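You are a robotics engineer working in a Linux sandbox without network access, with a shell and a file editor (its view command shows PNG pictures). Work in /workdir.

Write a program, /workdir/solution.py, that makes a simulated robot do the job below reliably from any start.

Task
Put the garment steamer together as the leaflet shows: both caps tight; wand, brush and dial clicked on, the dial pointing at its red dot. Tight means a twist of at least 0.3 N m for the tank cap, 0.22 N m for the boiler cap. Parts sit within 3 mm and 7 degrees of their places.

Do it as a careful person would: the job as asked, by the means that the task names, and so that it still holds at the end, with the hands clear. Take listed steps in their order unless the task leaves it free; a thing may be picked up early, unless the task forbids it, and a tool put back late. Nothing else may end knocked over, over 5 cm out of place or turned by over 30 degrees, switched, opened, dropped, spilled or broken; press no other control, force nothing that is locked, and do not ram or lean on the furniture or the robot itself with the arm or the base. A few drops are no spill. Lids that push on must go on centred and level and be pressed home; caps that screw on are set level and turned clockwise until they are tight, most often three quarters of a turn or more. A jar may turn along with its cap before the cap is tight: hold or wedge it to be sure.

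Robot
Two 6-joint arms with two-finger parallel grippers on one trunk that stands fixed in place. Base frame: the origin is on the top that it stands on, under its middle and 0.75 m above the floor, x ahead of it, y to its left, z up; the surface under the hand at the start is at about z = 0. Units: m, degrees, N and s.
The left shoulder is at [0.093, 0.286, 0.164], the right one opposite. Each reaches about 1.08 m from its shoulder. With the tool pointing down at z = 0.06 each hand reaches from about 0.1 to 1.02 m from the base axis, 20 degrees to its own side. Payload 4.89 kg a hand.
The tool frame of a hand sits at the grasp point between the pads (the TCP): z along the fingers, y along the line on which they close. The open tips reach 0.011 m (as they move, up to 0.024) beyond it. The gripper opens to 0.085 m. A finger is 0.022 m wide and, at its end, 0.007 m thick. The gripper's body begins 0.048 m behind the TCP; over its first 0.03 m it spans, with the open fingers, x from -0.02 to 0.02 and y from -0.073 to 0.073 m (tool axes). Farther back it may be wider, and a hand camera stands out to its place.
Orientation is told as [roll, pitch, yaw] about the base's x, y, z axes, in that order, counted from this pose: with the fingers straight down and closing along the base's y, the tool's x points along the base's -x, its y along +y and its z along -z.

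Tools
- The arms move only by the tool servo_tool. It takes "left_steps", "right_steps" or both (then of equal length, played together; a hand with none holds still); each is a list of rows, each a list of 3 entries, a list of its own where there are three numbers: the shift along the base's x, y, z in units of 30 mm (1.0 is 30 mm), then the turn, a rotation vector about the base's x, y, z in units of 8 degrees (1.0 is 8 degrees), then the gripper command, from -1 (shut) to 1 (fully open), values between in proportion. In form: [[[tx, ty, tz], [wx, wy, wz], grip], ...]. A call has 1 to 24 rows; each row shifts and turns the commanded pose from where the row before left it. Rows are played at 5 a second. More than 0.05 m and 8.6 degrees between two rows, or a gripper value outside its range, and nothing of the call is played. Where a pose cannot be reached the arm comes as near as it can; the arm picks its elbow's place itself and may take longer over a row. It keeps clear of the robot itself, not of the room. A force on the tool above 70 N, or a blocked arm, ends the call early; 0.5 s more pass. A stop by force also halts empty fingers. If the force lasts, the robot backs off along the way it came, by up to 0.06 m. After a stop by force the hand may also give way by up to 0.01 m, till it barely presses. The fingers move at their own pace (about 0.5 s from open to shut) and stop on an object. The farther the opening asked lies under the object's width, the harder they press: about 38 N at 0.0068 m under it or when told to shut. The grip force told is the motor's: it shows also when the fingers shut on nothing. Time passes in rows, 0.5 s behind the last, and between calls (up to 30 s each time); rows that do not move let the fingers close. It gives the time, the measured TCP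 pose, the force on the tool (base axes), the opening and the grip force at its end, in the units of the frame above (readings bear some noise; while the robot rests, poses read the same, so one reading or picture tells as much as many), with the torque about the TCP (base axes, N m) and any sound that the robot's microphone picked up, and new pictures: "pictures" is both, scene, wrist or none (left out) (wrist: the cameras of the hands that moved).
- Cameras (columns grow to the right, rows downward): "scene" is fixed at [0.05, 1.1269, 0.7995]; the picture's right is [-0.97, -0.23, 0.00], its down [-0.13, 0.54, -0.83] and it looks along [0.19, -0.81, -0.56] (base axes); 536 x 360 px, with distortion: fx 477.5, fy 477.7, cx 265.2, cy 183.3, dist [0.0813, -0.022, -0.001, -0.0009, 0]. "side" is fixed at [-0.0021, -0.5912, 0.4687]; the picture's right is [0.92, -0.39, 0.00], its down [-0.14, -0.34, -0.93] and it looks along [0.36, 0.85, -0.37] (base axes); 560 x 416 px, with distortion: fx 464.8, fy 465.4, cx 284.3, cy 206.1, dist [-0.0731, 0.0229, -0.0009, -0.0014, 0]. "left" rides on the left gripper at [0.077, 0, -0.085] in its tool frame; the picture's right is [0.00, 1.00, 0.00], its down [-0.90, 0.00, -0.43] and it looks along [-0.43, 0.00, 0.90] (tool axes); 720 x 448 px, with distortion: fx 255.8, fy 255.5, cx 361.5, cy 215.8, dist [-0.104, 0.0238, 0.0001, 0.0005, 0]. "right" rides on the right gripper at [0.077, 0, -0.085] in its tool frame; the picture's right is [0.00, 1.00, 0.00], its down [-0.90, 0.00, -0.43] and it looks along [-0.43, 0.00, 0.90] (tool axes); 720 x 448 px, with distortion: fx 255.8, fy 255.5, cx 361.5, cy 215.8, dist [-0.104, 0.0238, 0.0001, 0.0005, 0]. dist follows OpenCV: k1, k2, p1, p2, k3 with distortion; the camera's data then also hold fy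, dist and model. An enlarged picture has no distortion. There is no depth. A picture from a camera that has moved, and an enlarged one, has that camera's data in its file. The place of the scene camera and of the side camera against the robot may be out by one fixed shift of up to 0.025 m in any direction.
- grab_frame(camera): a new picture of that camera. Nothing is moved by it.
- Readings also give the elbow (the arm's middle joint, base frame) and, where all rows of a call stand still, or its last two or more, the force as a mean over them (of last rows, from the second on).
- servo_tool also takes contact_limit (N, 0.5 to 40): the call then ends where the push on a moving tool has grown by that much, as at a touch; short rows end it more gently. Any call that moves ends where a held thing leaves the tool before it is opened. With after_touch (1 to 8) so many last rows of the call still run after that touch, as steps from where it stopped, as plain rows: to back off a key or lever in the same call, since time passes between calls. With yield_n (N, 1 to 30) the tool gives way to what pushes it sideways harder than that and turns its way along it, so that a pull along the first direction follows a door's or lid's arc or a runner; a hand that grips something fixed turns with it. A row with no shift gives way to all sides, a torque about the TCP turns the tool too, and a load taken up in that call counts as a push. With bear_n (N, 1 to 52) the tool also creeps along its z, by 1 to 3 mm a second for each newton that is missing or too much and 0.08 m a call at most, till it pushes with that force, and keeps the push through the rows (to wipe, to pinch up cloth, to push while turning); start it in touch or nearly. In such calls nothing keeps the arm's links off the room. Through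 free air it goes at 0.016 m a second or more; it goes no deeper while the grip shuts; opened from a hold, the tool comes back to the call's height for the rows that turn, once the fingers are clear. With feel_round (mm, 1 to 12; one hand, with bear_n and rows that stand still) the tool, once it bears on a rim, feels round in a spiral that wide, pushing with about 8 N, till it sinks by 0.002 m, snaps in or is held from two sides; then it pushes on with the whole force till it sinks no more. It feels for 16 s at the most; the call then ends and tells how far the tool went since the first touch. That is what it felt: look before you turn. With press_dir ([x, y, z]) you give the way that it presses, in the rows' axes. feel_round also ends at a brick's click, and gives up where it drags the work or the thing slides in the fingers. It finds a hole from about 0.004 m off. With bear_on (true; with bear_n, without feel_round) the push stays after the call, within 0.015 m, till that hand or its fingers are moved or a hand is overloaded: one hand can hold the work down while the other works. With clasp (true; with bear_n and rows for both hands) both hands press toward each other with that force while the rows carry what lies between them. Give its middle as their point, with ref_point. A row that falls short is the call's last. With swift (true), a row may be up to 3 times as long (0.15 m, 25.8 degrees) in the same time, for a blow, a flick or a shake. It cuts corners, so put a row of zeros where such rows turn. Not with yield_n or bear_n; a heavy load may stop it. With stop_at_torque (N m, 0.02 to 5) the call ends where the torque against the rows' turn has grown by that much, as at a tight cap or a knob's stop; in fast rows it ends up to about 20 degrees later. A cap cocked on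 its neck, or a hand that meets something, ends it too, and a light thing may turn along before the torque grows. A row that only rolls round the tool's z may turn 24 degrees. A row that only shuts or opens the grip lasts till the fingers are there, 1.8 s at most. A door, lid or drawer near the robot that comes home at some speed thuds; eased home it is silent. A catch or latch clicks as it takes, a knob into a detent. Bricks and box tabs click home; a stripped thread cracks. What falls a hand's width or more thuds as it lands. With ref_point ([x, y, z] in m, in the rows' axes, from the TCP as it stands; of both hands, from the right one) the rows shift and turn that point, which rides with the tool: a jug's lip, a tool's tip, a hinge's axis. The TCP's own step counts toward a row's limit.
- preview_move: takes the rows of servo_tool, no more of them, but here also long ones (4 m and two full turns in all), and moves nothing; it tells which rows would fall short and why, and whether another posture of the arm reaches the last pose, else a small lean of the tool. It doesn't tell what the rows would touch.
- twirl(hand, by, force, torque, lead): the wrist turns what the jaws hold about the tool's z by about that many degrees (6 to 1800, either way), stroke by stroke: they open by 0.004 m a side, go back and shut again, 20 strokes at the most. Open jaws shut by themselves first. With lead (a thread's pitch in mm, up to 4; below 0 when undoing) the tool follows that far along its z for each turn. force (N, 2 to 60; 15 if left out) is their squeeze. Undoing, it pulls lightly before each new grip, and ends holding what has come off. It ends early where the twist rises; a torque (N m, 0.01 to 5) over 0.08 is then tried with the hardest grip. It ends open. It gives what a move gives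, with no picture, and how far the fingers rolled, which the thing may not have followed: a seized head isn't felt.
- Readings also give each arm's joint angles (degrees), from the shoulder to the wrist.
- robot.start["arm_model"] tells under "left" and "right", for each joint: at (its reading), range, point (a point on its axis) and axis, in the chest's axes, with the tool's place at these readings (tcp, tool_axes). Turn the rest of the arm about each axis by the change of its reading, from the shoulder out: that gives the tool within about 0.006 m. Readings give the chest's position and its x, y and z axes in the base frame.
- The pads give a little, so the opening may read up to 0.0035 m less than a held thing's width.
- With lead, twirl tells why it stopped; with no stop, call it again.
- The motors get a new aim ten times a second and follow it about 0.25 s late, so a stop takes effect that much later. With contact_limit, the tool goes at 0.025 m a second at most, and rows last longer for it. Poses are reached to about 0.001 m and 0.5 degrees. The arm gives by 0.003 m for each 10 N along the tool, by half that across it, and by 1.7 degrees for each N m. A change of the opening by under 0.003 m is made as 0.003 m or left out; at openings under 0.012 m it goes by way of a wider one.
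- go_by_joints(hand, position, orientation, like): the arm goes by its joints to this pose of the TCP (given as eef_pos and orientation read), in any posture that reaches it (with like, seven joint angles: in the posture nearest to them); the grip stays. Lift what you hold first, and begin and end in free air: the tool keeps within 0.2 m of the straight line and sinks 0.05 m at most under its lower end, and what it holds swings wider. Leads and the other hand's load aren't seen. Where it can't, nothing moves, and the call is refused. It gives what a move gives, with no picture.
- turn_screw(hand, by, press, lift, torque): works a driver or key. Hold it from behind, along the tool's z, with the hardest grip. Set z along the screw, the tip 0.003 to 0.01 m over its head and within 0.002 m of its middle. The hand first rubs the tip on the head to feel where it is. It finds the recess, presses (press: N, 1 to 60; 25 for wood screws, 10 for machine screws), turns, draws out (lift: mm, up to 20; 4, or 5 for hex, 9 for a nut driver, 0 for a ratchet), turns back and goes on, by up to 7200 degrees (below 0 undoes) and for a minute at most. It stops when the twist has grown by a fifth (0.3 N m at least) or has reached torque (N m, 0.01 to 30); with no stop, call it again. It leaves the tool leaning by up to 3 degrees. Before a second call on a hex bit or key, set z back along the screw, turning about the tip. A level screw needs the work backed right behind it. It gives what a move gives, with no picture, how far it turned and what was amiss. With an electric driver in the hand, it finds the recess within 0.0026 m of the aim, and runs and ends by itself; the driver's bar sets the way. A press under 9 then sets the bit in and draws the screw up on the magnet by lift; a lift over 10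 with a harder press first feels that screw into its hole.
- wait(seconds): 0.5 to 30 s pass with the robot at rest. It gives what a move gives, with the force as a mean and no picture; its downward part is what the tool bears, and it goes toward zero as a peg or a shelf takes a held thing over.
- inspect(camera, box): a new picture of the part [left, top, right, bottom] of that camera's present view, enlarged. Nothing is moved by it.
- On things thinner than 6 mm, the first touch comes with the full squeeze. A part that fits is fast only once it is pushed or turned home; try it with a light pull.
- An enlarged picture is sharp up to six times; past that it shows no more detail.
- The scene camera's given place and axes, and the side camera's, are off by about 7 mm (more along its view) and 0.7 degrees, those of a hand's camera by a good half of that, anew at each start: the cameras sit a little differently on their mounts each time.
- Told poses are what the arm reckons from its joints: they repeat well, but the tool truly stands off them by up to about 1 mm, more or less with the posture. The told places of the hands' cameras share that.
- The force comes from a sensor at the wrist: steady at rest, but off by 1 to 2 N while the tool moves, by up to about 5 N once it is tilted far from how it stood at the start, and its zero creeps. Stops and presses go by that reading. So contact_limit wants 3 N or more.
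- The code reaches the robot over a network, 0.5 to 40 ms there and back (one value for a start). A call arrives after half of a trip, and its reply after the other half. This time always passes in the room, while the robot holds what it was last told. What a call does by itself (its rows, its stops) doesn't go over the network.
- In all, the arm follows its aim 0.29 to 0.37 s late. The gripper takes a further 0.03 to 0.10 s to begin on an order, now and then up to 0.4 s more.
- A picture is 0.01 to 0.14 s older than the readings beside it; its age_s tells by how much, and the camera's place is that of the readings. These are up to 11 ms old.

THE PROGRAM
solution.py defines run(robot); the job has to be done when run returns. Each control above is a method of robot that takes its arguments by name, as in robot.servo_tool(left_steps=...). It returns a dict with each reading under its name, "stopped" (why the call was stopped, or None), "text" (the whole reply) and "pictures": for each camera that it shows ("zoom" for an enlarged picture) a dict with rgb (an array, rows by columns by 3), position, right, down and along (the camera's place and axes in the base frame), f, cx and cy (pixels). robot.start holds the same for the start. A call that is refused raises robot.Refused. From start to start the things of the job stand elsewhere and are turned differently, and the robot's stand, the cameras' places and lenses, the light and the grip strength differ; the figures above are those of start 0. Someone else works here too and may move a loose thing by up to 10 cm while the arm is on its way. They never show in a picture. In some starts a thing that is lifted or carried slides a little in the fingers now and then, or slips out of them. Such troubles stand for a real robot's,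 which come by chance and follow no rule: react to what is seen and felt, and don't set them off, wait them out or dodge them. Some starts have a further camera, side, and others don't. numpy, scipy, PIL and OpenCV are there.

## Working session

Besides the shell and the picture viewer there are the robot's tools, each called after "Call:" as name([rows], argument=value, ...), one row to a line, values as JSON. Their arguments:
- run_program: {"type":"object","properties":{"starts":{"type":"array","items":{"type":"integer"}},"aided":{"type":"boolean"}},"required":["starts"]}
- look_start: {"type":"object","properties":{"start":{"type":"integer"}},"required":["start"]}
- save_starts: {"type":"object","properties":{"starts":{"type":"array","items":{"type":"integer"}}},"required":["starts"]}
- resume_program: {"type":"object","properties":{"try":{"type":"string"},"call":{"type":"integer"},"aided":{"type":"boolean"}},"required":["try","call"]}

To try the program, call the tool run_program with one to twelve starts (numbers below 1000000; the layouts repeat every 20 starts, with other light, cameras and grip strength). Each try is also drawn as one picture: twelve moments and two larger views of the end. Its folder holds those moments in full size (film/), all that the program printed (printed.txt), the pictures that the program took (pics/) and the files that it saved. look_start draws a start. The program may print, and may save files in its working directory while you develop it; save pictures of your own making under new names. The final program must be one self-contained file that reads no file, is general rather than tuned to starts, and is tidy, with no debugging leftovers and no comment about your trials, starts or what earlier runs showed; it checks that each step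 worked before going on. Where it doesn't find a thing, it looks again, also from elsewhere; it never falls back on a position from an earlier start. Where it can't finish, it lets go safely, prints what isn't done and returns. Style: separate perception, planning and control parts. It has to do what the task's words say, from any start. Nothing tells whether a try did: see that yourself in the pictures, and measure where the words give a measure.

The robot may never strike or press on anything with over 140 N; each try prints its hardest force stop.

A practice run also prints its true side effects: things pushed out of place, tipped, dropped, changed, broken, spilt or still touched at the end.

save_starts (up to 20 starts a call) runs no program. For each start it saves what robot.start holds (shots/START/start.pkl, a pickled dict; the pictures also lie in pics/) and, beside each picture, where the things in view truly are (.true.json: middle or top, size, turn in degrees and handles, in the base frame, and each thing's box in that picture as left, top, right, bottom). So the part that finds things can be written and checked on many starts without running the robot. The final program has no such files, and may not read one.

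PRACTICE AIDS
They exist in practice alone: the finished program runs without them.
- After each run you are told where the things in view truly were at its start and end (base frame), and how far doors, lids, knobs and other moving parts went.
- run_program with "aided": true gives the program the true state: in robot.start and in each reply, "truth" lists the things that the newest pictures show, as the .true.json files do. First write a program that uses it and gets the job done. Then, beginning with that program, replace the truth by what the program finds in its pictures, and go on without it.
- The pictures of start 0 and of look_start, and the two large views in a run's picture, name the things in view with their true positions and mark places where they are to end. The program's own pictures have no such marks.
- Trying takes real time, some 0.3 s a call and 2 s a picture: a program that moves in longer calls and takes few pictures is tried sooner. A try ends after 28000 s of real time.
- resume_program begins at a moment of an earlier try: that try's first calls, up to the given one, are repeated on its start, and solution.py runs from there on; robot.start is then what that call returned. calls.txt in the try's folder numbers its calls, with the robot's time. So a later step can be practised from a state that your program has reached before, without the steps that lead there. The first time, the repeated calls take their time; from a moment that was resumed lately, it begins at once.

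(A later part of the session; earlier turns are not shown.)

Call:
run_program(starts=[143,144,145,146,147,148,149,150,151,152,153,154])

```text
start 143: the program ran to its end; ended at 505 s after 287 calls; force stops 0; side effects: none; picture: runs/051_start143/film.png
truly, at the start (base frame, m): steamer base middle [0.204, 0.108, 0.036], turned 23.0 degrees; limescale trap middle [0.245, 0.328, 0.032], turned -90.0 degrees; seal ring middle [0.224, -0.094, 0.008], turned -176.0 degrees; water tank middle [0.415, 0.3, 0.045], turned -90.0 degrees; filter cartridge middle [0.33, 0.326, 0.039], turned -90.0 degrees; boiler cap middle [0.291, -0.053, 0.022], turned -17.0 degrees; steam dial middle [0.211, 0.282, 0.012], turned -140.0 degrees; tank cap middle [0.285, 0.28, 0.02], turned -90.0 degrees; steam wand middle [0.433, -0.088, 0.072], turned -94.0 degrees; fabric brush middle [0.364, -0.083, 0.013], turned -94.0 degrees; front flap middle [0.575, 0.523, 0.379], turned to 0.0 degrees (shut 0.0, open 90.0); front flap middle [0.57, 0.533, 0.295], turned to 0.0 degrees (shut 0.0, open 90.0); front flap middle [0.569, 0.506, 0.462], turned to 0.0 degrees (shut 0.0, open 90.0); steamer leaflet middle [0.69, 0.108, 0.3], turned -90.0 degrees; front flap middle [0.572, 0.537, 0.211], turned to 0.0 degrees (shut 0.0, open 90.0); dust flap middle [0.73, -0.003, 0.132], turned to 0.0 degrees (shut 0.0, open 60.0)
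truly, at the end (base frame, m): steamer base middle [0.201, 0.109, 0.036], turned 18.0 degrees; limescale trap middle [0.207, 0.135, 0.06], turned -102.0 degrees; seal ring middle [0.207, 0.134, 0.054], turned -151.0 degrees; water tank middle [0.144, 0.09, 0.091], turned 19.0 degrees; filter cartridge middle [0.144, 0.089, 0.112], turned -83.0 degrees; boiler cap middle [0.207, 0.134, 0.075], turned 39.0 degrees; steam dial middle [0.253, 0.094, 0.059], turned 17.0 degrees; tank cap middle [0.144, 0.09, 0.137], turned 53.0 degrees; steam wand middle [0.264, 0.153, 0.118], turned 18.0 degrees; fabric brush middle [0.266, 0.149, 0.18], turned 18.0 degrees; tank tray middle [0.325, 0.3, 0.012], turned -90.0 degrees; front flap middle [0.579, 0.165, 0.127], turned to 0.0 degrees (shut 0.0, open 90.0); wand tray middle [0.333, -0.081, 0.011], turned -94.0 degrees; front flap middle [0.573, 0.166, 0.043], turned to 0.0 degrees (shut 0.0, open 90.0); steamer leaflet middle [0.69, 0.108, 0.3], turned -90.0 degrees
truly, parts that move: front flap turns from 0 (shut) to 90 (open) degrees: 0 at the start, 0 to 0 on the way, 0 at the end; front flap turns from 0 (shut) to 90 (open) degrees: 0 at the start, 0 to 0 on the way, 0 at the end; front flap turns from 0 (shut) to 90 (open) degrees: 0 at the start, 0 to 0 on the way, 0 at the end; front flap turns from 0 (shut) to 90 (open) degrees: 0 at the start, 0 to 0 on the way, 0 at the end; dust flap turns from 0 (shut) to 60 (open) degrees: 0 at the start, 0 to 0 on the way, 0 at the end; front flap turns from 0 (shut) to 90 (open) degrees: 0 at the start, 0 to 0 on the way, 0 at the end; front flap turns from 0 (shut) to 90 (open) degrees: 0 at the start, 0 to 0 on the way, 0 at the end; front flap turns from 0 (shut) to 90 (open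) degrees: 0 at the start, 0 to 0 on the way, 0 at the end
36s #27 base: the base did not stay in its place
505s #287 The steamer is put together.

start 144: the program ran to its end; ended at 493 s after 265 calls; force stops 0; side effects: none; picture: runs/051_start144/film.png
truly, at the start (base frame, m): steamer base middle [0.304, 0.106, 0.036], turned -64.0 degrees; limescale trap middle [0.245, 0.328, 0.032], turned -90.0 degrees; seal ring middle [0.225, -0.084, 0.008], turned -89.0 degrees; water tank middle [0.415, 0.3, 0.045], turned -90.0 degrees; filter cartridge middle [0.33, 0.326, 0.039], turned -90.0 degrees; boiler cap middle [0.297, -0.083, 0.022], turned -89.0 degrees; steam dial middle [0.211, 0.282, 0.012], turned -140.0 degrees; tank cap middle [0.285, 0.28, 0.02], turned -90.0 degrees; steam wand middle [0.433, -0.081, 0.072], turned -89.0 degrees; fabric brush middle [0.364, -0.082, 0.013], turned -89.0 degrees; front flap middle [0.57, 0.533, 0.295], turned to 0.0 degrees (shut 0.0, open 90.0); front flap middle [0.575, 0.523, 0.379], turned to 0.0 degrees (shut 0.0, open 90.0); front flap middle [0.572, 0.537, 0.211], turned to 0.0 degrees (shut 0.0, open 90.0); front flap middle [0.569, 0.506, 0.462], turned to 0.0 degrees (shut 0.0, open 90.0); steamer leaflet middle [0.69, 0.108, 0.3], turned -90.0 degrees; front flap middle [0.579, 0.165, 0.127], turned to 0.0 degrees (shut 0.0, open 90.0)
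truly, at the end (base frame, m): steamer base middle [0.305, 0.106, 0.036], turned -65.0 degrees; limescale trap middle [0.331, 0.103, 0.06], turned -106.0 degrees; seal ring middle [0.33, 0.102, 0.054], turned -105.0 degrees; water tank middle [0.279, 0.16, 0.091], turned -64.0 degrees; filter cartridge middle [0.279, 0.16, 0.112], turned -93.0 degrees; boiler cap middle [0.33, 0.102, 0.075], turned -50.0 degrees; steam dial middle [0.296, 0.052, 0.059], turned -65.0 degrees; tank cap middle [0.279, 0.16, 0.137], turned -141.0 degrees; steam wand middle [0.356, 0.048, 0.118], turned -66.0 degrees; fabric brush middle [0.352, 0.046, 0.18], turned -66.0 degrees; front flap middle [0.579, 0.165, 0.127], turned to 0.0 degrees (shut 0.0, open 90.0); wand tray middle [0.333, -0.082, 0.011], turned -89.0 degrees; steamer leaflet middle [0.69, 0.108, 0.3], turned -90.0 degrees; front flap middle [0.573, 0.166, 0.043], turned to 0.0 degrees (shut 0.0, open 90.0); tank tray middle [0.325, 0.3, 0.012], turned -90.0 degrees; dust flap middle [0.73, -0.003, 0.132], turned to 0.0 degrees (shut 0.0, open 60.0)
truly, parts that move: front flap turns from 0 (shut) to 90 (open) degrees: 0 at the start, 0 to 0 on the way, 0 at the end; front flap turns from 0 (shut) to 90 (open) degrees: 0 at the start, 0 to 0 on the way, 0 at the end; front flap turns from 0 (shut) to 90 (open) degrees: 0 at the start, 0 to 0 on the way, 0 at the end; front flap turns from 0 (shut) to 90 (open) degrees: 0 at the start, 0 to 0 on the way, 0 at the end; front flap turns from 0 (shut) to 90 (open) degrees: 0 at the start, 0 to 0 on the way, 0 at the end; front flap turns from 0 (shut) to 90 (open) degrees: 0 at the start, 0 to 0 on the way, 0 at the end; front flap turns from 0 (shut) to 90 (open) degrees: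 0 at the start, 0 to 0 on the way, 0 at the end; front flap turns from 0 (shut) to 90 (open) degrees: 0 at the start, 0 to 0 on the way, 0 at the end
493s #265 The steamer is put together.

start 145: the program ran to its end; ended at 483 s after 261 calls; force stops 0; side effects: none; picture: runs/051_start145/film.png
truly, at the start (base frame, m): steamer base middle [0.242, 0.126, 0.036], turned -179.0 degrees; limescale trap middle [0.245, 0.328, 0.032], turned -90.0 degrees; seal ring middle [0.227, -0.088, 0.008], turned -93.0 degrees; water tank middle [0.415, 0.3, 0.045], turned -90.0 degrees; filter cartridge middle [0.33, 0.326, 0.039], turned -90.0 degrees; boiler cap middle [0.298, -0.075, 0.022], turned -93.0 degrees; steam dial middle [0.211, 0.282, 0.012], turned -140.0 degrees; tank cap middle [0.285, 0.28, 0.02], turned -90.0 degrees; steam wand middle [0.434, -0.097, 0.072], turned -93.0 degrees; fabric brush middle [0.366, -0.094, 0.013], turned -93.0 degrees; front flap middle [0.575, 0.523, 0.379], turned to 0.0 degrees (shut 0.0, open 90.0); front flap middle [0.57, 0.533, 0.295], turned to 0.0 degrees (shut 0.0, open 90.0); front flap middle [0.569, 0.506, 0.462], turned to 0.0 degrees (shut 0.0, open 90.0); steamer leaflet middle [0.698, 0.104, 0.3], turned -90.0 degrees; front flap middle [0.588, 0.161, 0.127], turned to 0.0 degrees (shut 0.0, open 90.0); front flap middle [0.572, 0.537, 0.211], turned to 0.0 degrees (shut 0.0, open 90.0)
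truly, at the end (base frame, m): steamer base middle [0.241, 0.126, 0.036], turned 176.0 degrees; limescale trap middle [0.226, 0.104, 0.06], turned -104.0 degrees; seal ring middle [0.225, 0.105, 0.054], turned -86.0 degrees; water tank middle [0.301, 0.122, 0.091], turned 177.0 degrees; filter cartridge middle [0.299, 0.123, 0.112], turned -103.0 degrees; boiler cap middle [0.225, 0.105, 0.075], turned -46.0 degrees; steam dial middle [0.198, 0.159, 0.059], turned 176.0 degrees; tank cap middle [0.301, 0.122, 0.137], turned -131.0 degrees; steam wand middle [0.166, 0.109, 0.118], turned 176.0 degrees; fabric brush middle [0.166, 0.113, 0.18], turned 176.0 degrees; tank tray middle [0.325, 0.3, 0.012], turned -90.0 degrees; wand tray middle [0.335, -0.092, 0.011], turned -93.0 degrees; front flap middle [0.588, 0.161, 0.127], turned to 0.0 degrees (shut 0.0, open 90.0)
truly, parts that move: front flap turns from 0 (shut) to 90 (open) degrees: 0 at the start, 0 to 0 on the way, 0 at the end; front flap turns from 0 (shut) to 90 (open) degrees: 0 at the start, 0 to 0 on the way, 0 at the end; front flap turns from 0 (shut) to 90 (open) degrees: 0 at the start, 0 to 0 on the way, 0 at the end; front flap turns from 0 (shut) to 90 (open) degrees: 0 at the start, 0 to 0 on the way, 0 at the end; front flap turns from 0 (shut) to 90 (open) degrees: 0 at the start, 0 to 0 on the way, 0 at the end; front flap turns from 0 (shut) to 90 (open) degrees: 0 at the start, 0 to 0 on the way, 0 at the end; front flap turns from 0 (shut) to 90 (open) degrees: 0 at the start, 0 to 0 on the way, 0 at the end; mailer box lid turns from 0 (shut) to 112 (open) degrees: -0 at the start, -0 to -0 on the way, -0 at the end
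484s #261 The steamer is put together.

start 146: the program ran to its end; ended at 514 s after 269 calls; force stops 0; side effects: none; picture: runs/051_start146/film.png
truly, at the start (base frame, m): steamer base middle [0.306, 0.1, 0.036], turned -57.0 degrees; limescale trap middle [0.245, 0.328, 0.032], turned -90.0 degrees; seal ring middle [0.217, -0.1, 0.008], turned -90.0 degrees; water tank middle [0.415, 0.3, 0.045], turned -90.0 degrees; filter cartridge middle [0.33, 0.326, 0.039], turned -90.0 degrees; boiler cap middle [0.289, -0.1, 0.022], turned -90.0 degrees; steam dial middle [0.211, 0.282, 0.012], turned -140.0 degrees; tank cap middle [0.285, 0.28, 0.02], turned -90.0 degrees; steam wand middle [0.425, -0.1, 0.072], turned -90.0 degrees; fabric brush middle [0.357, -0.1, 0.013], turned -90.0 degrees; front flap middle [0.57, 0.533, 0.295], turned to 0.0 degrees (shut 0.0, open 90.0); front flap middle [0.575, 0.523, 0.379], turned to 0.0 degrees (shut 0.0, open 90.0); front flap middle [0.572, 0.537, 0.211], turned to 0.0 degrees (shut 0.0, open 90.0); front flap middle [0.569, 0.506, 0.462], turned to 0.0 degrees (shut 0.0, open 90.0); front flap middle [0.578, 0.54, 0.127], turned to 0.0 degrees (shut 0.0, open 90.0); steamer leaflet middle [0.69, 0.108, 0.3], turned -90.0 degrees
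truly, at the end (base frame, m): steamer base middle [0.307, 0.1, 0.036], turned -58.0 degrees; limescale trap middle [0.333, 0.1, 0.06], turned -108.0 degrees; seal ring middle [0.333, 0.1, 0.054], turned -37.0 degrees; water tank middle [0.275, 0.151, 0.091], turned -57.0 degrees; filter cartridge middle [0.276, 0.15, 0.112], turned -97.0 degrees; boiler cap middle [0.333, 0.1, 0.075], turned 86.0 degrees; steam dial middle [0.306, 0.046, 0.059], turned -57.0 degrees; tank cap middle [0.275, 0.151, 0.137], turned -132.0 degrees; steam wand middle [0.365, 0.049, 0.118], turned -58.0 degrees; fabric brush middle [0.362, 0.047, 0.18], turned -58.0 degrees; front flap middle [0.579, 0.165, 0.127], turned to 0.0 degrees (shut 0.0, open 90.0); wand tray middle [0.325, -0.1, 0.011], turned -90.0 degrees; steamer leaflet middle [0.69, 0.108, 0.3], turned -90.0 degrees; front flap middle [0.573, 0.166, 0.043], turned to 0.0 degrees (shut 0.0, open 90.0); tank tray middle [0.325, 0.3, 0.012], turned -90.0 degrees; dust flap middle [0.73, -0.003, 0.132], turned to 0.0 degrees (shut 0.0, open 60.0)
truly, parts that move: front flap turns from 0 (shut) to 90 (open) degrees: 0 at the start, 0 to 0 on the way, 0 at the end; front flap turns from 0 (shut) to 90 (open) degrees: 0 at the start, 0 to 0 on the way, 0 at the end; front flap turns from 0 (shut) to 90 (open) degrees: 0 at the start, 0 to 0 on the way, 0 at the end; front flap turns from 0 (shut) to 90 (open) degrees: 0 at the start, 0 to 0 on the way, 0 at the end; front flap turns from 0 (shut) to 90 (open) degrees: 0 at the start, 0 to 0 on the way, 0 at the end; front flap turns from 0 (shut) to 90 (open) degrees: 0 at the start, 0 to 0 on the way, 0 at the end; front flap turns from 0 (shut) to 90 (open) degrees: 0 at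 the start, 0 to 0 on the way, 0 at the end; dust flap turns from 0 (shut) to 60 (open) degrees: 0 at the start, 0 to 0 on the way, 0 at the end
514s #269 The steamer is put together.

start 147: the program ran to its end; ended at 552 s after 288 calls; force stops 0; side effects: none; picture: runs/051_start147/film.png
truly, at the start (base frame, m): steamer base middle [0.223, 0.058, 0.036], turned -177.0 degrees; limescale trap middle [0.245, 0.278, 0.032], turned -90.0 degrees; seal ring middle [0.223, -0.127, 0.008], turned -91.0 degrees; water tank middle [0.415, 0.25, 0.045], turned -90.0 degrees; filter cartridge middle [0.33, 0.276, 0.039], turned -90.0 degrees; boiler cap middle [0.295, -0.127, 0.022], turned -91.0 degrees; steam dial middle [0.211, 0.232, 0.012], turned -140.0 degrees; tank cap middle [0.285, 0.23, 0.02], turned -90.0 degrees; steam wand middle [0.431, -0.129, 0.072], turned -91.0 degrees; fabric brush middle [0.363, -0.128, 0.013], turned -91.0 degrees; front flap middle [0.57, 0.483, 0.295], turned to 0.0 degrees (shut 0.0, open 90.0); front flap middle [0.575, 0.473, 0.379], turned to 0.0 degrees (shut 0.0, open 90.0); steamer leaflet middle [0.69, 0.058, 0.3], turned -90.0 degrees; front flap middle [0.572, 0.487, 0.211], turned to 0.0 degrees (shut 0.0, open 90.0); front flap middle [0.569, 0.456, 0.462], turned to 0.0 degrees (shut 0.0, open 90.0); dust flap middle [0.73, -0.053, 0.132], turned to 0.0 degrees (shut 0.0, open 60.0)
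truly, at the end (base frame, m): steamer base middle [0.222, 0.06, 0.036], turned 177.0 degrees; limescale trap middle [0.206, 0.039, 0.06], turned -102.0 degrees; seal ring middle [0.208, 0.04, 0.054], turned -83.0 degrees; water tank middle [0.282, 0.057, 0.091], turned 178.0 degrees; filter cartridge middle [0.284, 0.057, 0.112], turned -103.0 degrees; boiler cap middle [0.207, 0.039, 0.075], turned 102.0 degrees; steam dial middle [0.179, 0.093, 0.059], turned 177.0 degrees; tank cap middle [0.282, 0.057, 0.137], turned -140.0 degrees; steam wand middle [0.147, 0.043, 0.118], turned 177.0 degrees; fabric brush middle [0.147, 0.047, 0.18], turned 177.0 degrees; wand tray middle [0.331, -0.128, 0.011], turned -91.0 degrees; tank tray middle [0.325, 0.25, 0.012], turned -90.0 degrees
truly, parts that move: front flap turns from 0 (shut) to 90 (open) degrees: 0 at the start, 0 to 0 on the way, 0 at the end; front flap turns from 0 (shut) to 90 (open) degrees: 0 at the start, 0 to 0 on the way, 0 at the end; front flap turns from 0 (shut) to 90 (open) degrees: 0 at the start, 0 to 0 on the way, 0 at the end; front flap turns from 0 (shut) to 90 (open) degrees: 0 at the start, 0 to 0 on the way, 0 at the end; dust flap turns from 0 (shut) to 60 (open) degrees: 0 at the start, 0 to 0 on the way, 0 at the end; front flap turns from 0 (shut) to 90 (open) degrees: 0 at the start, 0 to 0 on the way, 0 at the end; front flap turns from 0 (shut) to 90 (open) degrees: 0 at the start, 0 to 0 on the way, 0 at the end; front flap turns from 0 (shut) to 90 (open) degrees: 0 at the start, 0 to 0 on the way, 0 at the end
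122s #84 boiler cap: it has moved
552s #288 The steamer is put together.

start 148: the program ran to its end; ended at 474 s after 265 calls; force stops 0; side effects: none; picture: runs/051_start148/film.png
truly, at the start (base frame, m): steamer base middle [0.316, 0.089, 0.036], turned 47.0 degrees; limescale trap middle [0.245, 0.328, 0.032], turned -90.0 degrees; seal ring middle [0.22, -0.104, 0.008], turned -68.0 degrees; water tank middle [0.415, 0.3, 0.045], turned -90.0 degrees; filter cartridge middle [0.33, 0.326, 0.039], turned -90.0 degrees; boiler cap middle [0.293, -0.09, 0.022], turned -90.0 degrees; steam dial middle [0.211, 0.282, 0.012], turned -140.0 degrees; tank cap middle [0.285, 0.28, 0.02], turned -90.0 degrees; steam wand middle [0.429, -0.092, 0.072], turned -90.0 degrees; fabric brush middle [0.36, -0.091, 0.013], turned -90.0 degrees; front flap middle [0.575, 0.523, 0.379], turned to 0.0 degrees (shut 0.0, open 90.0); front flap middle [0.57, 0.533, 0.295], turned to 0.0 degrees (shut 0.0, open 90.0); front flap middle [0.569, 0.506, 0.462], turned to 0.0 degrees (shut 0.0, open 90.0); steamer leaflet middle [0.69, 0.108, 0.3], turned -90.0 degrees; front flap middle [0.572, 0.537, 0.211], turned to 0.0 degrees (shut 0.0, open 90.0); front flap middle [0.579, 0.165, 0.127], turned to 0.0 degrees (shut 0.0, open 90.0)
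truly, at the end (base frame, m): steamer base middle [0.315, 0.089, 0.036], turned 47.0 degrees; limescale trap middle [0.309, 0.114, 0.06], turned -103.0 degrees; seal ring middle [0.309, 0.114, 0.054], turned -34.0 degrees; water tank middle [0.275, 0.045, 0.091], turned 48.0 degrees; filter cartridge middle [0.274, 0.045, 0.112], turned -101.0 degrees; boiler cap middle [0.308, 0.114, 0.075], turned -31.0 degrees; steam dial middle [0.368, 0.102, 0.059], turned 47.0 degrees; tank cap middle [0.275, 0.045, 0.137], turned -49.0 degrees; steam wand middle [0.349, 0.158, 0.118], turned 47.0 degrees; fabric brush middle [0.352, 0.156, 0.18], turned 48.0 degrees; front flap middle [0.579, 0.165, 0.127], turned to 0.0 degrees (shut 0.0, open 90.0); tank tray middle [0.325, 0.3, 0.012], turned -90.0 degrees; front flap middle [0.573, 0.166, 0.043], turned to 0.0 degrees (shut 0.0, open 90.0); steamer leaflet middle [0.69, 0.108, 0.3], turned -90.0 degrees; wand tray middle [0.329, -0.091, 0.011], turned -90.0 degrees; mailer box lid middle [0.728, 0.164, 0.166], turned to -0.0 degrees (shut 0.0, open 112.0)
truly, parts that move: front flap turns from 0 (shut) to 90 (open) degrees: 0 at the start, 0 to 0 on the way, 0 at the end; front flap turns from 0 (shut) to 90 (open) degrees: 0 at the start, 0 to 0 on the way, 0 at the end; front flap turns from 0 (shut) to 90 (open) degrees: 0 at the start, 0 to 0 on the way, 0 at the end; front flap turns from 0 (shut) to 90 (open) degrees: 0 at the start, 0 to 0 on the way, 0 at the end; front flap turns from 0 (shut) to 90 (open) degrees: 0 at the start, 0 to 0 on the way, 0 at the end; front flap turns from 0 (shut) to 90 (open) degrees: 0 at the start, 0 to 0 on the way, 0 at the end; front flap turns from 0 (shut) to 90 (open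) degrees: 0 at the start, 0 to 0 on the way, 0 at the end; mailer box lid turns from 0 (shut) to 112 (open) degrees: -0 at the start, -0 to -0 on the way, -0 at the end
474s #265 The steamer is put together.

start 149: the program ran to its end; ended at 482 s after 268 calls; force stops 0; side effects: none; picture: runs/051_start149/film.png
truly, at the start (base frame, m): steamer base middle [0.309, 0.113, 0.036], turned 19.0 degrees; limescale trap middle [0.245, 0.328, 0.032], turned -90.0 degrees; seal ring middle [0.224, -0.091, 0.008], turned -91.0 degrees; water tank middle [0.415, 0.3, 0.045], turned -90.0 degrees; filter cartridge middle [0.33, 0.326, 0.039], turned -90.0 degrees; boiler cap middle [0.301, -0.109, 0.022], turned 5.0 degrees; steam dial middle [0.211, 0.282, 0.012], turned -140.0 degrees; tank cap middle [0.285, 0.28, 0.02], turned -90.0 degrees; steam wand middle [0.432, -0.095, 0.072], turned -91.0 degrees; fabric brush middle [0.364, -0.094, 0.013], turned -91.0 degrees; front flap middle [0.57, 0.533, 0.295], turned to 0.0 degrees (shut 0.0, open 90.0); front flap middle [0.572, 0.537, 0.211], turned to 0.0 degrees (shut 0.0, open 90.0); front flap middle [0.575, 0.523, 0.379], turned to 0.0 degrees (shut 0.0, open 90.0); front flap middle [0.569, 0.506, 0.462], turned to 0.0 degrees (shut 0.0, open 90.0); front flap middle [0.578, 0.54, 0.127], turned to 0.0 degrees (shut 0.0, open 90.0); steamer leaflet middle [0.69, 0.108, 0.3], turned -90.0 degrees
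truly, at the end (base frame, m): steamer base middle [0.306, 0.114, 0.036], turned 13.0 degrees; limescale trap middle [0.314, 0.139, 0.06], turned -106.0 degrees; seal ring middle [0.315, 0.139, 0.054], turned -87.0 degrees; water tank middle [0.248, 0.1, 0.091], turned 14.0 degrees; filter cartridge middle [0.248, 0.1, 0.112], turned -96.0 degrees; boiler cap middle [0.314, 0.139, 0.075], turned 179.0 degrees; steam dial middle [0.357, 0.095, 0.059], turned 14.0 degrees; tank cap middle [0.248, 0.1, 0.137], turned 40.0 degrees; steam wand middle [0.373, 0.153, 0.118], turned 13.0 degrees; fabric brush middle [0.374, 0.148, 0.18], turned 14.0 degrees; front flap middle [0.579, 0.165, 0.127], turned to 0.0 degrees (shut 0.0, open 90.0); front flap middle [0.573, 0.166, 0.043], turned to 0.0 degrees (shut 0.0, open 90.0); steamer leaflet middle [0.69, 0.108, 0.3], turned -90.0 degrees; tank tray middle [0.325, 0.3, 0.012], turned -90.0 degrees; wand tray middle [0.332, -0.093, 0.011], turned -91.0 degrees; mailer box lid middle [0.728, 0.164, 0.166], turned to -0.0 degrees (shut 0.0, open 112.0)
truly, parts that move: front flap turns from 0 (shut) to 90 (open) degrees: 0 at the start, 0 to 0 on the way, 0 at the end; front flap turns from 0 (shut) to 90 (open) degrees: 0 at the start, 0 to 0 on the way, 0 at the end; front flap turns from 0 (shut) to 90 (open) degrees: 0 at the start, 0 to 0 on the way, 0 at the end; front flap turns from 0 (shut) to 90 (open) degrees: 0 at the start, 0 to 0 on the way, 0 at the end; front flap turns from 0 (shut) to 90 (open) degrees: 0 at the start, 0 to 0 on the way, 0 at the end; front flap turns from 0 (shut) to 90 (open) degrees: 0 at the start, 0 to 0 on the way, 0 at the end; front flap turns from 0 (shut) to 90 (open) degrees: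 0 at the start, 0 to 0 on the way, 0 at the end; front flap turns from 0 (shut) to 90 (open) degrees: 0 at the start, 0 to 0 on the way, 0 at the end
482s #268 The steamer is put together.

start 150: the program ran to its end; ended at 636 s after 334 calls; force stops 0; side effects: none; picture: runs/051_start150/film.png
truly, at the start (base frame, m): steamer base middle [0.317, 0.093, 0.036], turned -100.0 degrees; limescale trap middle [0.245, 0.328, 0.032], turned -90.0 degrees; seal ring middle [0.217, -0.1, 0.008], turned -90.0 degrees; water tank middle [0.415, 0.3, 0.045], turned -90.0 degrees; filter cartridge middle [0.33, 0.326, 0.039], turned -90.0 degrees; boiler cap middle [0.289, -0.1, 0.022], turned -90.0 degrees; steam dial middle [0.211, 0.282, 0.012], turned -140.0 degrees; tank cap middle [0.285, 0.28, 0.02], turned -90.0 degrees; steam wand middle [0.425, -0.1, 0.072], turned -90.0 degrees; fabric brush middle [0.357, -0.1, 0.013], turned -90.0 degrees; front flap middle [0.57, 0.533, 0.295], turned to 0.0 degrees (shut 0.0, open 90.0); front flap middle [0.575, 0.523, 0.379], turned to 0.0 degrees (shut 0.0, open 90.0); steamer leaflet middle [0.69, 0.108, 0.3], turned -90.0 degrees; front flap middle [0.569, 0.506, 0.462], turned to 0.0 degrees (shut 0.0, open 90.0); front flap middle [0.572, 0.537, 0.211], turned to 0.0 degrees (shut 0.0, open 90.0); front flap middle [0.579, 0.165, 0.127], turned to 0.0 degrees (shut 0.0, open 90.0)
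truly, at the end (base frame, m): steamer base middle [0.316, 0.092, 0.036], turned -102.0 degrees; limescale trap middle [0.334, 0.074, 0.06], turned -115.0 degrees; seal ring middle [0.334, 0.073, 0.054], turned -173.0 degrees; water tank middle [0.329, 0.15, 0.091], turned -101.0 degrees; filter cartridge middle [0.331, 0.15, 0.112], turned -107.0 degrees; boiler cap middle [0.334, 0.073, 0.075], turned 79.0 degrees; steam dial middle [0.277, 0.054, 0.059], turned -103.0 degrees; tank cap middle [0.329, 0.15, 0.137], turned 132.0 degrees; steam wand middle [0.321, 0.015, 0.118], turned -103.0 degrees; fabric brush middle [0.317, 0.016, 0.18], turned -103.0 degrees; wand tray middle [0.325, -0.1, 0.011], turned -90.0 degrees; front flap middle [0.579, 0.165, 0.127], turned to 0.0 degrees (shut 0.0, open 90.0); steamer leaflet middle [0.69, 0.108, 0.3], turned -90.0 degrees; front flap middle [0.573, 0.166, 0.043], turned to 0.0 degrees (shut 0.0, open 90.0); tank tray middle [0.325, 0.3, 0.012], turned -90.0 degrees; dust flap middle [0.73, -0.003, 0.132], turned to 0.0 degrees (shut 0.0, open 60.0)
truly, parts that move: front flap turns from 0 (shut) to 90 (open) degrees: 0 at the start, 0 to 0 on the way, 0 at the end; front flap turns from 0 (shut) to 90 (open) degrees: 0 at the start, 0 to 0 on the way, 0 at the end; front flap turns from 0 (shut) to 90 (open) degrees: 0 at the start, 0 to 0 on the way, 0 at the end; front flap turns from 0 (shut) to 90 (open) degrees: 0 at the start, 0 to 0 on the way, 0 at the end; front flap turns from 0 (shut) to 90 (open) degrees: 0 at the start, 0 to 0 on the way, 0 at the end; front flap turns from 0 (shut) to 90 (open) degrees: 0 at the start, 0 to 0 on the way, 0 at the end; front flap turns from 0 (shut) to 90 (open) degrees: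 0 at the start, 0 to 0 on the way, 0 at the end; mailer box lid turns from 0 (shut) to 112 (open) degrees: -0 at the start, -0 to -0 on the way, -0 at the end
282s #146 water tank: stopped in row 6 (right hand): the held thing left the tool; the commanded pose is now the measured one
542s #286 brush: stopped in row 8 (right hand): the held thing left the tool; the commanded pose is now the measured one
636s #334 The steamer is put together.

start 151: the program ran to its end; ended at 560 s after 280 calls; force stops 0; side effects: none; picture: runs/051_start151/film.png
truly, at the start (base frame, m): steamer base middle [0.206, 0.009, 0.036], turned 173.0 degrees; limescale trap middle [0.245, 0.228, 0.032], turned -90.0 degrees; seal ring middle [0.224, -0.187, 0.008], turned -90.0 degrees; water tank middle [0.415, 0.2, 0.045], turned -90.0 degrees; filter cartridge middle [0.33, 0.226, 0.039], turned -90.0 degrees; boiler cap middle [0.296, -0.188, 0.022], turned -90.0 degrees; steam dial middle [0.211, 0.182, 0.012], turned -140.0 degrees; tank cap middle [0.285, 0.18, 0.02], turned -90.0 degrees; steam wand middle [0.432, -0.188, 0.072], turned -90.0 degrees; fabric brush middle [0.364, -0.188, 0.013], turned -90.0 degrees; front flap middle [0.575, 0.423, 0.379], turned to 0.0 degrees (shut 0.0, open 90.0); front flap middle [0.57, 0.433, 0.295], turned to 0.0 degrees (shut 0.0, open 90.0); front flap middle [0.569, 0.406, 0.462], turned to 0.0 degrees (shut 0.0, open 90.0); front flap middle [0.572, 0.437, 0.211], turned to 0.0 degrees (shut 0.0, open 90.0); front flap middle [0.569, 0.398, 0.546], turned to 0.0 degrees (shut 0.0, open 90.0); front flap middle [0.578, 0.44, 0.127], turned to 0.0 degrees (shut 0.0, open 90.0)
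truly, at the end (base frame, m): steamer base middle [0.205, 0.011, 0.036], turned 166.0 degrees; limescale trap middle [0.187, -0.007, 0.06], turned -103.0 degrees; seal ring middle [0.187, -0.006, 0.054], turned -64.0 degrees; water tank middle [0.263, -0.003, 0.091], turned 167.0 degrees; filter cartridge middle [0.263, -0.003, 0.112], turned -101.0 degrees; boiler cap middle [0.186, -0.007, 0.075], turned -55.0 degrees; steam dial middle [0.169, 0.051, 0.059], turned 166.0 degrees; tank cap middle [0.263, -0.003, 0.137], turned -142.0 degrees; steam wand middle [0.128, 0.008, 0.118], turned 167.0 degrees; fabric brush middle [0.394, -0.187, 0.013], turned -92.0 degrees; wand tray middle [0.332, -0.188, 0.011], turned -90.0 degrees; ribbon middle [0.66, -0.175, 0.001], its own corners [[0.726, -0.146, 0.001], [0.725, -0.198, 0.001], [0.72, -0.215, 0.001], [0.728, -0.164, 0.001]], 100% lying open; front flap middle [0.579, 0.065, 0.127], turned to 0.0 degrees (shut 0.0, open 90.0); bagged orange sweatshirt middle [0.536, -0.43, 0.025], turned -93.0 degrees; front flap middle [0.573, 0.066, 0.043], turned to 0.0 degrees (shut 0.0, open 90.0); ribbon bundle middle [0.693, -0.313, 0.029], turned -91.0 degrees
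truly, parts that move: front flap turns from 0 (shut) to 90 (open) degrees: 0 at the start, 0 to 0 on the way, 0 at the end; front flap turns from 0 (shut) to 90 (open) degrees: 0 at the start, 0 to 0 on the way, 0 at the end; front flap turns from 0 (shut) to 90 (open) degrees: 0 at the start, 0 to 0 on the way, 0 at the end; front flap turns from 0 (shut) to 90 (open) degrees: 0 at the start, 0 to 0 on the way, 0 at the end; front flap turns from 0 (shut) to 90 (open) degrees: 0 at the start, 0 to 0 on the way, 0 at the end; front flap turns from 0 (shut) to 90 (open) degrees: 0 at the start, 0 to 0 on the way, 0 at the end; front flap turns from 0 (shut) to 90 (open) degrees: 0 at the start, 0 to 0 on the way, 0 at the end; front flap turns from 0 (shut) to 90 (open) degrees: 0 at the start, 0 to 0 on the way, 0 at the end
536s #263 brush: it cannot be reached
540s #266 brush: it cannot be reached
544s #269 brush: it cannot be reached
548s #272 brush: it cannot be reached
552s #275 brush: it cannot be reached
556s #278 brush: it cannot be reached
559s #279 Stopped: gave up on the brush
560s #280 Not done: brush

start 152: the program ran to its end; ended at 462 s after 261 calls; force stops 0; side effects: none; picture: runs/051_start152/film.png
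truly, at the start (base frame, m): steamer base middle [0.271, 0.086, 0.036], turned -101.0 degrees; limescale trap middle [0.245, 0.328, 0.032], turned -90.0 degrees; seal ring middle [0.224, -0.112, 0.008], turned -47.0 degrees; water tank middle [0.415, 0.3, 0.045], turned -90.0 degrees; filter cartridge middle [0.33, 0.326, 0.039], turned -90.0 degrees; boiler cap middle [0.289, -0.1, 0.022], turned -90.0 degrees; steam dial middle [0.211, 0.282, 0.012], turned -140.0 degrees; tank cap middle [0.285, 0.28, 0.02], turned -90.0 degrees; steam wand middle [0.425, -0.1, 0.072], turned -90.0 degrees; fabric brush middle [0.357, -0.1, 0.013], turned -90.0 degrees; front flap middle [0.57, 0.533, 0.295], turned to 0.0 degrees (shut 0.0, open 90.0); front flap middle [0.572, 0.537, 0.211], turned to 0.0 degrees (shut 0.0, open 90.0); front flap middle [0.575, 0.523, 0.379], turned to 0.0 degrees (shut 0.0, open 90.0); front flap middle [0.578, 0.165, 0.127], turned to 0.0 degrees (shut 0.0, open 90.0); steamer leaflet middle [0.687, 0.106, 0.3], turned -91.0 degrees; front flap middle [0.569, 0.506, 0.462], turned to 0.0 degrees (shut 0.0, open 90.0)
truly, at the end (base frame, m): steamer base middle [0.264, 0.085, 0.036], turned -111.0 degrees; limescale trap middle [0.28, 0.064, 0.06], turned -110.0 degrees; seal ring middle [0.279, 0.065, 0.054], turned -48.0 degrees; water tank middle [0.285, 0.141, 0.091], turned -110.0 degrees; filter cartridge middle [0.286, 0.141, 0.112], turned -99.0 degrees; boiler cap middle [0.279, 0.064, 0.075], turned 79.0 degrees; steam dial middle [0.22, 0.054, 0.059], turned -111.0 degrees; tank cap middle [0.285, 0.141, 0.137], turned 121.0 degrees; steam wand middle [0.258, 0.008, 0.118], turned -111.0 degrees; fabric brush middle [0.254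, 0.009, 0.18], turned -111.0 degrees; wand tray middle [0.325, -0.1, 0.011], turned -90.0 degrees; front flap middle [0.578, 0.165, 0.127], turned to 0.0 degrees (shut 0.0, open 90.0); tank tray middle [0.325, 0.3, 0.012], turned -90.0 degrees; front flap middle [0.571, 0.166, 0.043], turned to 0.0 degrees (shut 0.0, open 90.0); bagged grey top middle [0.279, -0.341, 0.033], turned -91.0 degrees; bagged black top middle [0.307, -0.334, 0.014], turned -92.0 degrees
truly, parts that move: front flap turns from 0 (shut) to 90 (open) degrees: 0 at the start, 0 to 0 on the way, 0 at the end; front flap turns from 0 (shut) to 90 (open) degrees: 0 at the start, 0 to 0 on the way, 0 at the end; front flap turns from 0 (shut) to 90 (open) degrees: 0 at the start, 0 to 0 on the way, 0 at the end; front flap turns from 0 (shut) to 90 (open) degrees: 0 at the start, 0 to 0 on the way, 0 at the end; front flap turns from 0 (shut) to 90 (open) degrees: 0 at the start, 0 to 0 on the way, 0 at the end; front flap turns from 0 (shut) to 90 (open) degrees: 0 at the start, 0 to 0 on the way, 0 at the end; front flap turns from 0 (shut) to 90 (open) degrees: 0 at the start, 0 to 0 on the way, 0 at the end; front flap turns from 0 (shut) to 90 (open) degrees: 0 at the start, 0 to 0 on the way, 0 at the end
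462s #261 The steamer is put together.

start 153: the program ran to its end; ended at 535 s after 288 calls; force stops 0; side effects: none; picture: runs/051_start153/film.png
truly, at the start (base frame, m): steamer base middle [0.195, 0.083, 0.036], turned 173.0 degrees; limescale trap middle [0.245, 0.328, 0.032], turned -90.0 degrees; seal ring middle [0.217, -0.067, 0.008], turned -87.0 degrees; water tank middle [0.415, 0.3, 0.045], turned -90.0 degrees; filter cartridge middle [0.33, 0.326, 0.039], turned -90.0 degrees; boiler cap middle [0.289, -0.062, 0.022], turned -87.0 degrees; steam dial middle [0.211, 0.282, 0.012], turned -140.0 degrees; tank cap middle [0.285, 0.28, 0.02], turned -90.0 degrees; steam wand middle [0.425, -0.054, 0.072], turned -87.0 degrees; fabric brush middle [0.356, -0.058, 0.013], turned -87.0 degrees; front flap middle [0.57, 0.533, 0.295], turned to 0.0 degrees (shut 0.0, open 90.0); front flap middle [0.575, 0.523, 0.379], turned to 0.0 degrees (shut 0.0, open 90.0); front flap middle [0.572, 0.537, 0.211], turned to 0.0 degrees (shut 0.0, open 90.0); front flap middle [0.569, 0.506, 0.462], turned to 0.0 degrees (shut 0.0, open 90.0); front flap middle [0.578, 0.54, 0.127], turned to 0.0 degrees (shut 0.0, open 90.0); front flap middle [0.569, 0.498, 0.546], turned to 0.0 degrees (shut 0.0, open 90.0)
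truly, at the end (base frame, m): steamer base middle [0.193, 0.083, 0.036], turned 168.0 degrees; limescale trap middle [0.175, 0.065, 0.06], turned -105.0 degrees; seal ring middle [0.175, 0.065, 0.054], turned -89.0 degrees; water tank middle [0.252, 0.071, 0.091], turned 169.0 degrees; filter cartridge middle [0.253, 0.071, 0.112], turned -102.0 degrees; boiler cap middle [0.175, 0.065, 0.075], turned -51.0 degrees; steam dial middle [0.156, 0.122, 0.059], turned 168.0 degrees; tank cap middle [0.252, 0.071, 0.137], turned -132.0 degrees; steam wand middle [0.116, 0.077, 0.118], turned 168.0 degrees; fabric brush middle [0.117, 0.082, 0.18], turned 168.0 degrees; wand tray middle [0.325, -0.06, 0.011], turned -87.0 degrees; tank tray middle [0.325, 0.3, 0.012], turned -90.0 degrees
truly, parts that move: front flap turns from 0 (shut) to 90 (open) degrees: 0 at the start, 0 to 0 on the way, 0 at the end; front flap turns from 0 (shut) to 90 (open) degrees: 0 at the start, 0 to 0 on the way, 0 at the end; front flap turns from 0 (shut) to 90 (open) degrees: 0 at the start, 0 to 0 on the way, 0 at the end; front flap turns from 0 (shut) to 90 (open) degrees: 0 at the start, 0 to 0 on the way, 0 at the end; front flap turns from 0 (shut) to 90 (open) degrees: 0 at the start, 0 to 0 on the way, 0 at the end; front flap turns from 0 (shut) to 90 (open) degrees: 0 at the start, 0 to 0 on the way, 0 at the end; front flap turns from 0 (shut) to 90 (open) degrees: 0 at the start, 0 to 0 on the way, 0 at the end; front flap turns from 0 (shut) to 90 (open) degrees: 0 at the start, 0 to 0 on the way, 0 at the end
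460s #249 brush: stopped in row 23 (right hand): the held thing left the tool; the commanded pose is now the measured one
535s #288 The steamer is put together.

start 154: the program ran to its end; ended at 522 s after 283 calls; force stops 0; side effects: none; picture: runs/051_start154/film.png
truly, at the start (base frame, m): steamer base middle [0.259, 0.1, 0.036], turned 74.0 degrees; limescale trap middle [0.245, 0.328, 0.032], turned -90.0 degrees; seal ring middle [0.227, -0.09, 0.008], turned -89.0 degrees; water tank middle [0.415, 0.3, 0.045], turned -90.0 degrees; filter cartridge middle [0.33, 0.326, 0.039], turned -90.0 degrees; boiler cap middle [0.299, -0.089, 0.022], turned -89.0 degrees; steam dial middle [0.211, 0.282, 0.012], turned -140.0 degrees; tank cap middle [0.285, 0.28, 0.02], turned -90.0 degrees; steam wand middle [0.435, -0.087, 0.072], turned -89.0 degrees; fabric brush middle [0.366, -0.088, 0.013], turned -89.0 degrees; front flap middle [0.57, 0.533, 0.295], turned to 0.0 degrees (shut 0.0, open 90.0); front flap middle [0.575, 0.523, 0.379], turned to 0.0 degrees (shut 0.0, open 90.0); front flap middle [0.572, 0.537, 0.211], turned to 0.0 degrees (shut 0.0, open 90.0); front flap middle [0.569, 0.506, 0.462], turned to 0.0 degrees (shut 0.0, open 90.0); front flap middle [0.578, 0.54, 0.127], turned to 0.0 degrees (shut 0.0, open 90.0); steamer leaflet middle [0.69, 0.108, 0.3], turned -90.0 degrees
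truly, at the end (base frame, m): steamer base middle [0.255, 0.098, 0.036], turned 70.0 degrees; limescale trap middle [0.24, 0.118, 0.06], turned -100.0 degrees; seal ring middle [0.239, 0.118, 0.054], turned -40.0 degrees; water tank middle [0.234, 0.041, 0.091], turned 71.0 degrees; filter cartridge middle [0.234, 0.041, 0.112], turned -99.0 degrees; boiler cap middle [0.239, 0.119, 0.075], turned 94.0 degrees; steam dial middle [0.299, 0.13, 0.059], turned 70.0 degrees; tank cap middle [0.234, 0.041, 0.137], turned -47.0 degrees; steam wand middle [0.26, 0.175, 0.118], turned 69.0 degrees; fabric brush middle [0.264, 0.173, 0.18], turned 70.0 degrees; tank tray middle [0.325, 0.3, 0.012], turned -90.0 degrees; front flap middle [0.579, 0.165, 0.127], turned to 0.0 degrees (shut 0.0, open 90.0); wand tray middle [0.335, -0.088, 0.011], turned -89.0 degrees; front flap middle [0.573, 0.166, 0.043], turned to 0.0 degrees (shut 0.0, open 90.0); steamer leaflet middle [0.69, 0.108, 0.3], turned -90.0 degrees; bagged navy top middle [0.317, 0.527, 0.032], turned -88.0 degrees
truly, parts that move: front flap turns from 0 (shut) to 90 (open) degrees: 0 at the start, 0 to 0 on the way, 0 at the end; front flap turns from 0 (shut) to 90 (open) degrees: 0 at the start, 0 to 0 on the way, 0 at the end; front flap turns from 0 (shut) to 90 (open) degrees: 0 at the start, 0 to 0 on the way, 0 at the end; front flap turns from 0 (shut) to 90 (open) degrees: 0 at the start, 0 to 0 on the way, 0 at the end; front flap turns from 0 (shut) to 90 (open) degrees: 0 at the start, 0 to 0 on the way, 0 at the end; front flap turns from 0 (shut) to 90 (open) degrees: 0 at the start, 0 to 0 on the way, 0 at the end; front flap turns from 0 (shut) to 90 (open) degrees: 0 at the start, 0 to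 0 on the way, 0 at the end; front flap turns from 0 (shut) to 90 (open) degrees: 0 at the start, 0 to 0 on the way, 0 at the end
522s #283 The steamer is put together.
```

```bash
cd /workdir; grep -n -E "brush|survey" runs/051_start151/log.txt | cut -c1-200 | tail -30; ls runs/051_start151 | tr '\n' ' ' | cut -c1-1500; cat work/t34.py; cat work/t5.py | head -60
```

```text
16:  38.8 #27 survey 1 missing: []
25:  38.8 #27   found brush (367.2 -188.5 4.3 yaw -90.1 tilt 0.0) 0.75
266: 487.8 #247 confirm brush False (367.2 -188.5 4.3 yaw -90.1 tilt 0.0) [0.09] o73  
274: 502.3 #260 survey 74 missing: []
275: 502.3 #260   found brush (397.2 -187.6 4.5 yaw -91.9 tilt 0.0) 0.72
278: 535.8 #263 confirm brush True (397.1 -186.8 4.7 yaw -92.1 tilt 0.0) [0.88] o75  
279: 535.8 #263 face brush (397.1 -186.8 4.7 yaw -92.1 tilt 0.0) c76 contrast 0.72 back 0.08
280: 535.8 #263 >>> brush: it cannot be reached
283: 539.8 #266 confirm brush True (397.2 -186.9 4.9 yaw -92.1 tilt 0.0) [0.87] o77  
284: 539.8 #266 face brush (397.2 -186.9 4.9 yaw -92.1 tilt 0.0) c78 contrast 0.73 back 0.07
285: 539.8 #266 >>> brush: it cannot be reached
288: 543.8 #269 confirm brush True (397.4 -186.8 4.8 yaw -92.1 tilt 0.0) [0.88] o79  
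289: 543.8 #269 face brush (397.4 -186.8 4.8 yaw -92.1 tilt 0.0) c80 contrast 0.72 back 0.08
290: 543.8 #269 >>> brush: it cannot be reached
293: 547.8 #272 confirm brush True (397.2 -186.8 4.7 yaw -92.2 tilt 0.0) [0.88] o81  
294: 547.8 #272 face brush (397.2 -186.8 4.7 yaw -92.2 tilt 0.0) c82 contrast 0.71 back 0.08
295: 547.8 #272 >>> brush: it cannot be reached
298: 551.8 #275 confirm brush True (397.2 -186.9 4.7 yaw -92.1 tilt 0.0) [0.88] o83  
299: 551.8 #275 face brush (397.2 -186.9 4.7 yaw -92.1 tilt 0.0) c84 contrast 0.72 back 0.09
300: 551.8 #275 >>> brush: it cannot be reached
303: 555.8 #278 confirm brush True (397.2 -186.9 4.7 yaw -92.1 tilt 0.0) [0.88] o85  
304: 555.8 #278 face brush (397.2 -186.9 4.7 yaw -92.1 tilt 0.0) c86 contrast 0.71 back 0.07
305: 555.8 #278 >>> brush: it cannot be reached
307: 558.7 #279 >>> Stopped: gave up on the brush
309: 559.8 #280 >>> Not done: brush
c002.pkl c003.pkl c005.pkl c007.pkl c008.pkl c009.pkl c010.pkl c011.pkl c013.pkl c015.pkl c016.pkl c017.pkl c018.pkl c019.pkl c021.pkl c023.pkl c024.pkl c025.pkl c026.pkl c027.pkl c028.pkl c030.pkl c032.pkl c033.pkl c034.pkl c035.pkl c036.pkl c037.pkl c038.pkl c039.pkl c040.pkl c042.pkl c044.pkl c045.pkl c046.pkl c047.pkl c048.pkl c050.pkl c052.pkl c053.pkl c054.pkl c055.pkl c056.pkl c058.pkl c060.pkl c061.pkl c062.pkl c063.pkl c064.pkl c065.pkl c066.pkl c068.pkl c070.pkl c071.pkl c072.pkl c073.pkl c075.pkl c076.pkl c077.pkl c078.pkl c079.pkl c080.pkl c081.pkl c082.pkl c083.pkl c084.pkl c085.pkl c086.pkl calls.txt film film.png log.txt o002_limescale_trap.jpg o003_limescale_trap.jpg o004_held_limescale_trap.jpg o005_host.jpg o006_held_limescale_trap.jpg o007_host.jpg o008_host.jpg o009_limescale_trap.jpg o010_seal_ring.jpg o011_seal_ring.jpg o012_held_seal_ring.jpg o013_host.jpg o014_held_seal_ring.jpg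 o015_host.jpg o016_host.jpg o017_seal_ring.jpg o018_boiler_cap.jpg o019_boiler_cap.jpg o020_held_boiler_cap.jpg o021_host.jpg o022_held_boiler_cap.jpg o023_host.jpg o024_host.jpg o025_boiler_cap.jpg o026_dial.jpg o028_dial.jpg o029_held_dial.jpg o030_host.jpg o031_held_dial.jpg o032_host.jpg o033_host.jpg o034_dial.jpg o036_dial.jpg o037_water_tank.jpg o040_water_tank.jpg o041_held_water_tank.jpg o042_host.jpg o043_held_water_tank.jpg o044_host.jpg o045_host.jpg o046_water_tank.jpg o047_filter.jpg o048_filter.jpg o049_held_filter.jpg o050_host.jpg o051_held_filter.jpg o052_host
from t5 import *
import re,glob
def case(run,part,n=None):
    d='../runs/'+run;txt=open(d+'/log.txt').read()
    start=pickle.load(open('/workdir/shots/%d/start.pkl'%(int(run.split('start')[1])%20),'rb'));W=Wrist(start,'right')
    n=n or int(re.findall(r'confirm %s True .*? o(\d+)'%part.name,txt)[-1]);S,V=load(d+'/c%03d.pkl'%n);S.confirm(part,V)
    for p in STEPS[:STEPS.index(part)+1]:
        m=re.search(r'confirm %s True \(([-\d.]+) ([-\d.]+) ([-\d.]+) yaw ([-\d.]+)'%p.name,txt);S.origins[p]=shift(*[float(m[i])*MM for i in(1,2,3)])@turn(z=float(m[4]))
    return S,V,Planner(S,W),W
def report(S,P,W,part):
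    T=S.poses[part]
    for h in pinch_holds(part,T):
        tool=h.tool_at(T);m=P._merit(h,T,0);g=h.grip.open_gap
        pts=apply(tool,gripper(g).skin);cam=apply(tool,CAMERA_BODY.skin)
        print(h.grip.tips,'lean %2.0f'%(180-tilt(tool)),'roll %4.0f'%W.roll(tool),'rest',None if h.rest is None else h.rest[2,:3].round(1),'depth %.0f'%(h.depth*1e3),'fingers %.1f cam %.1f joints %.1f'%(P._room(pts,part)*1e3,P._room(cam,part)*1e3,(P._room(W.joints(tool),None)-W.RADIUS)*1e3),'x %.0f'%(W.joints(tool)[:,0].min()*1e3),'merit %.1f'%m,m>-np.inf and P._leads_on(h,T))
if __name__=='__main__':
    ims=[]
    for run in ('039_start120','039_start127'):
        S,V,P,W=case(run,WAND);print(run,desc(S.poses[WAND]));report(S,P,W,WAND);ims.append(overlay(WAND.shape,S.poses[WAND],V[-1],[],1))
    cv2.imwrite('/tmp/m.png',np.concatenate(ims,1))

def plan(S,P,part):
    seq=[]
    for i in range(4):
        h=P.hold(part,shift(.3,0,.2)@DOWN)
        if h is None: seq.append('X');break
        tag='%s l%.0f d%.0f'%(h.grip.tips,180-tilt(h.tool_at(S.poses[part])),h.depth*1e3)
        if h.rest is None: seq.append(tag+' fit');break
        L=P.landing(h,S.poses[part]);seq.append(tag+' -> '+desc(L));S.poses[part]=L
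    return seq
import pickle,sys,time
exec(open('/workdir/work/clean.py').read())
sys.path.insert(0,'/workdir/work');import mont
TH={t.name:t for t in(BASE,*STEPS)}
def desc(T): return '(%.1f %.1f %.1f yaw %.1f tilt %.1f)'%(*(T[:3,3]*1e3),heading(T[:,0]),angle_between(T[:3,2],UP))
def overlay(shape,T,v,others=(),k=1.5):
    m=EdgeMatch(v,shape,T,others);im=cv2.resize(v.rgb[:,:,::-1],None,fx=k,fy=k)
    if len(m.points)<3:return im
    m.measure(T,0.35*MM);s=m.support().max(1)
    for u,g in zip(v.pixels(m.world),s): cv2.circle(im,tuple(np.round(((u+.5)*k-.5)*16).astype(int).tolist()),20,(0,int(255*g),int(255*(1-g))),-1,cv2.LINE_AA,4)
    return im
TINTS={};TINT=[np.ones(3)]
def mkview(v):
    P=v['pose'];return View(dict(rgb=cv2.imdecode(v['png'],1),f=v['focal'][0],fy=v['focal'][1],cx=v['centre'][0],cy=v['centre'][1],position=P[:3,3],right=P[:3,0],down=P[:3,1],along=P[:3,2]),np.eye(4),v.get('tint',TINT[0]),[(gripper(v['gap']),v['tool'])]+[(TH[n].shape,T) for n,T in v.get('held',[])])
def load(f):
    import os
    if 'tint' not in pickle.load(open(f,'rb'))['views'][0] and os.path.dirname(f) not in TINTS:
        d=pickle.load(open(os.path.dirname(f)+'/survey001.pkl','rb'));TINT[0]=np.ones(3)
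        TINTS[os.path.dirname(f)]=tint_of(BASE.shape,d['poses']['base'],[mkview(v) for v in d['views']])
    TINT[0]=TINTS.get(os.path.dirname(f))
    d=pickle.load(open(f,'rb'));S=Scene();S.poses={TH[n]:T for n,T in d['poses'].items()};S.fitted=[TH[n] for n in d['fitted']]
    return S,[mkview(v) for v in d['views']]
if __name__=='__main__':
    S,V=load(sys.argv[1]);part=TH[sys.argv[2]];t=time.time()
    P=Planes(V,1.5)
    for c in P.candidates(part,shift(z=3*MM),4):
        sc,T=measure(part.shape,c,V,S.bodies(part),(3,3,3,1,1,3),3);print(desc(c),desc(T),np.round(sc,2),round(time.time()-t,1))
```

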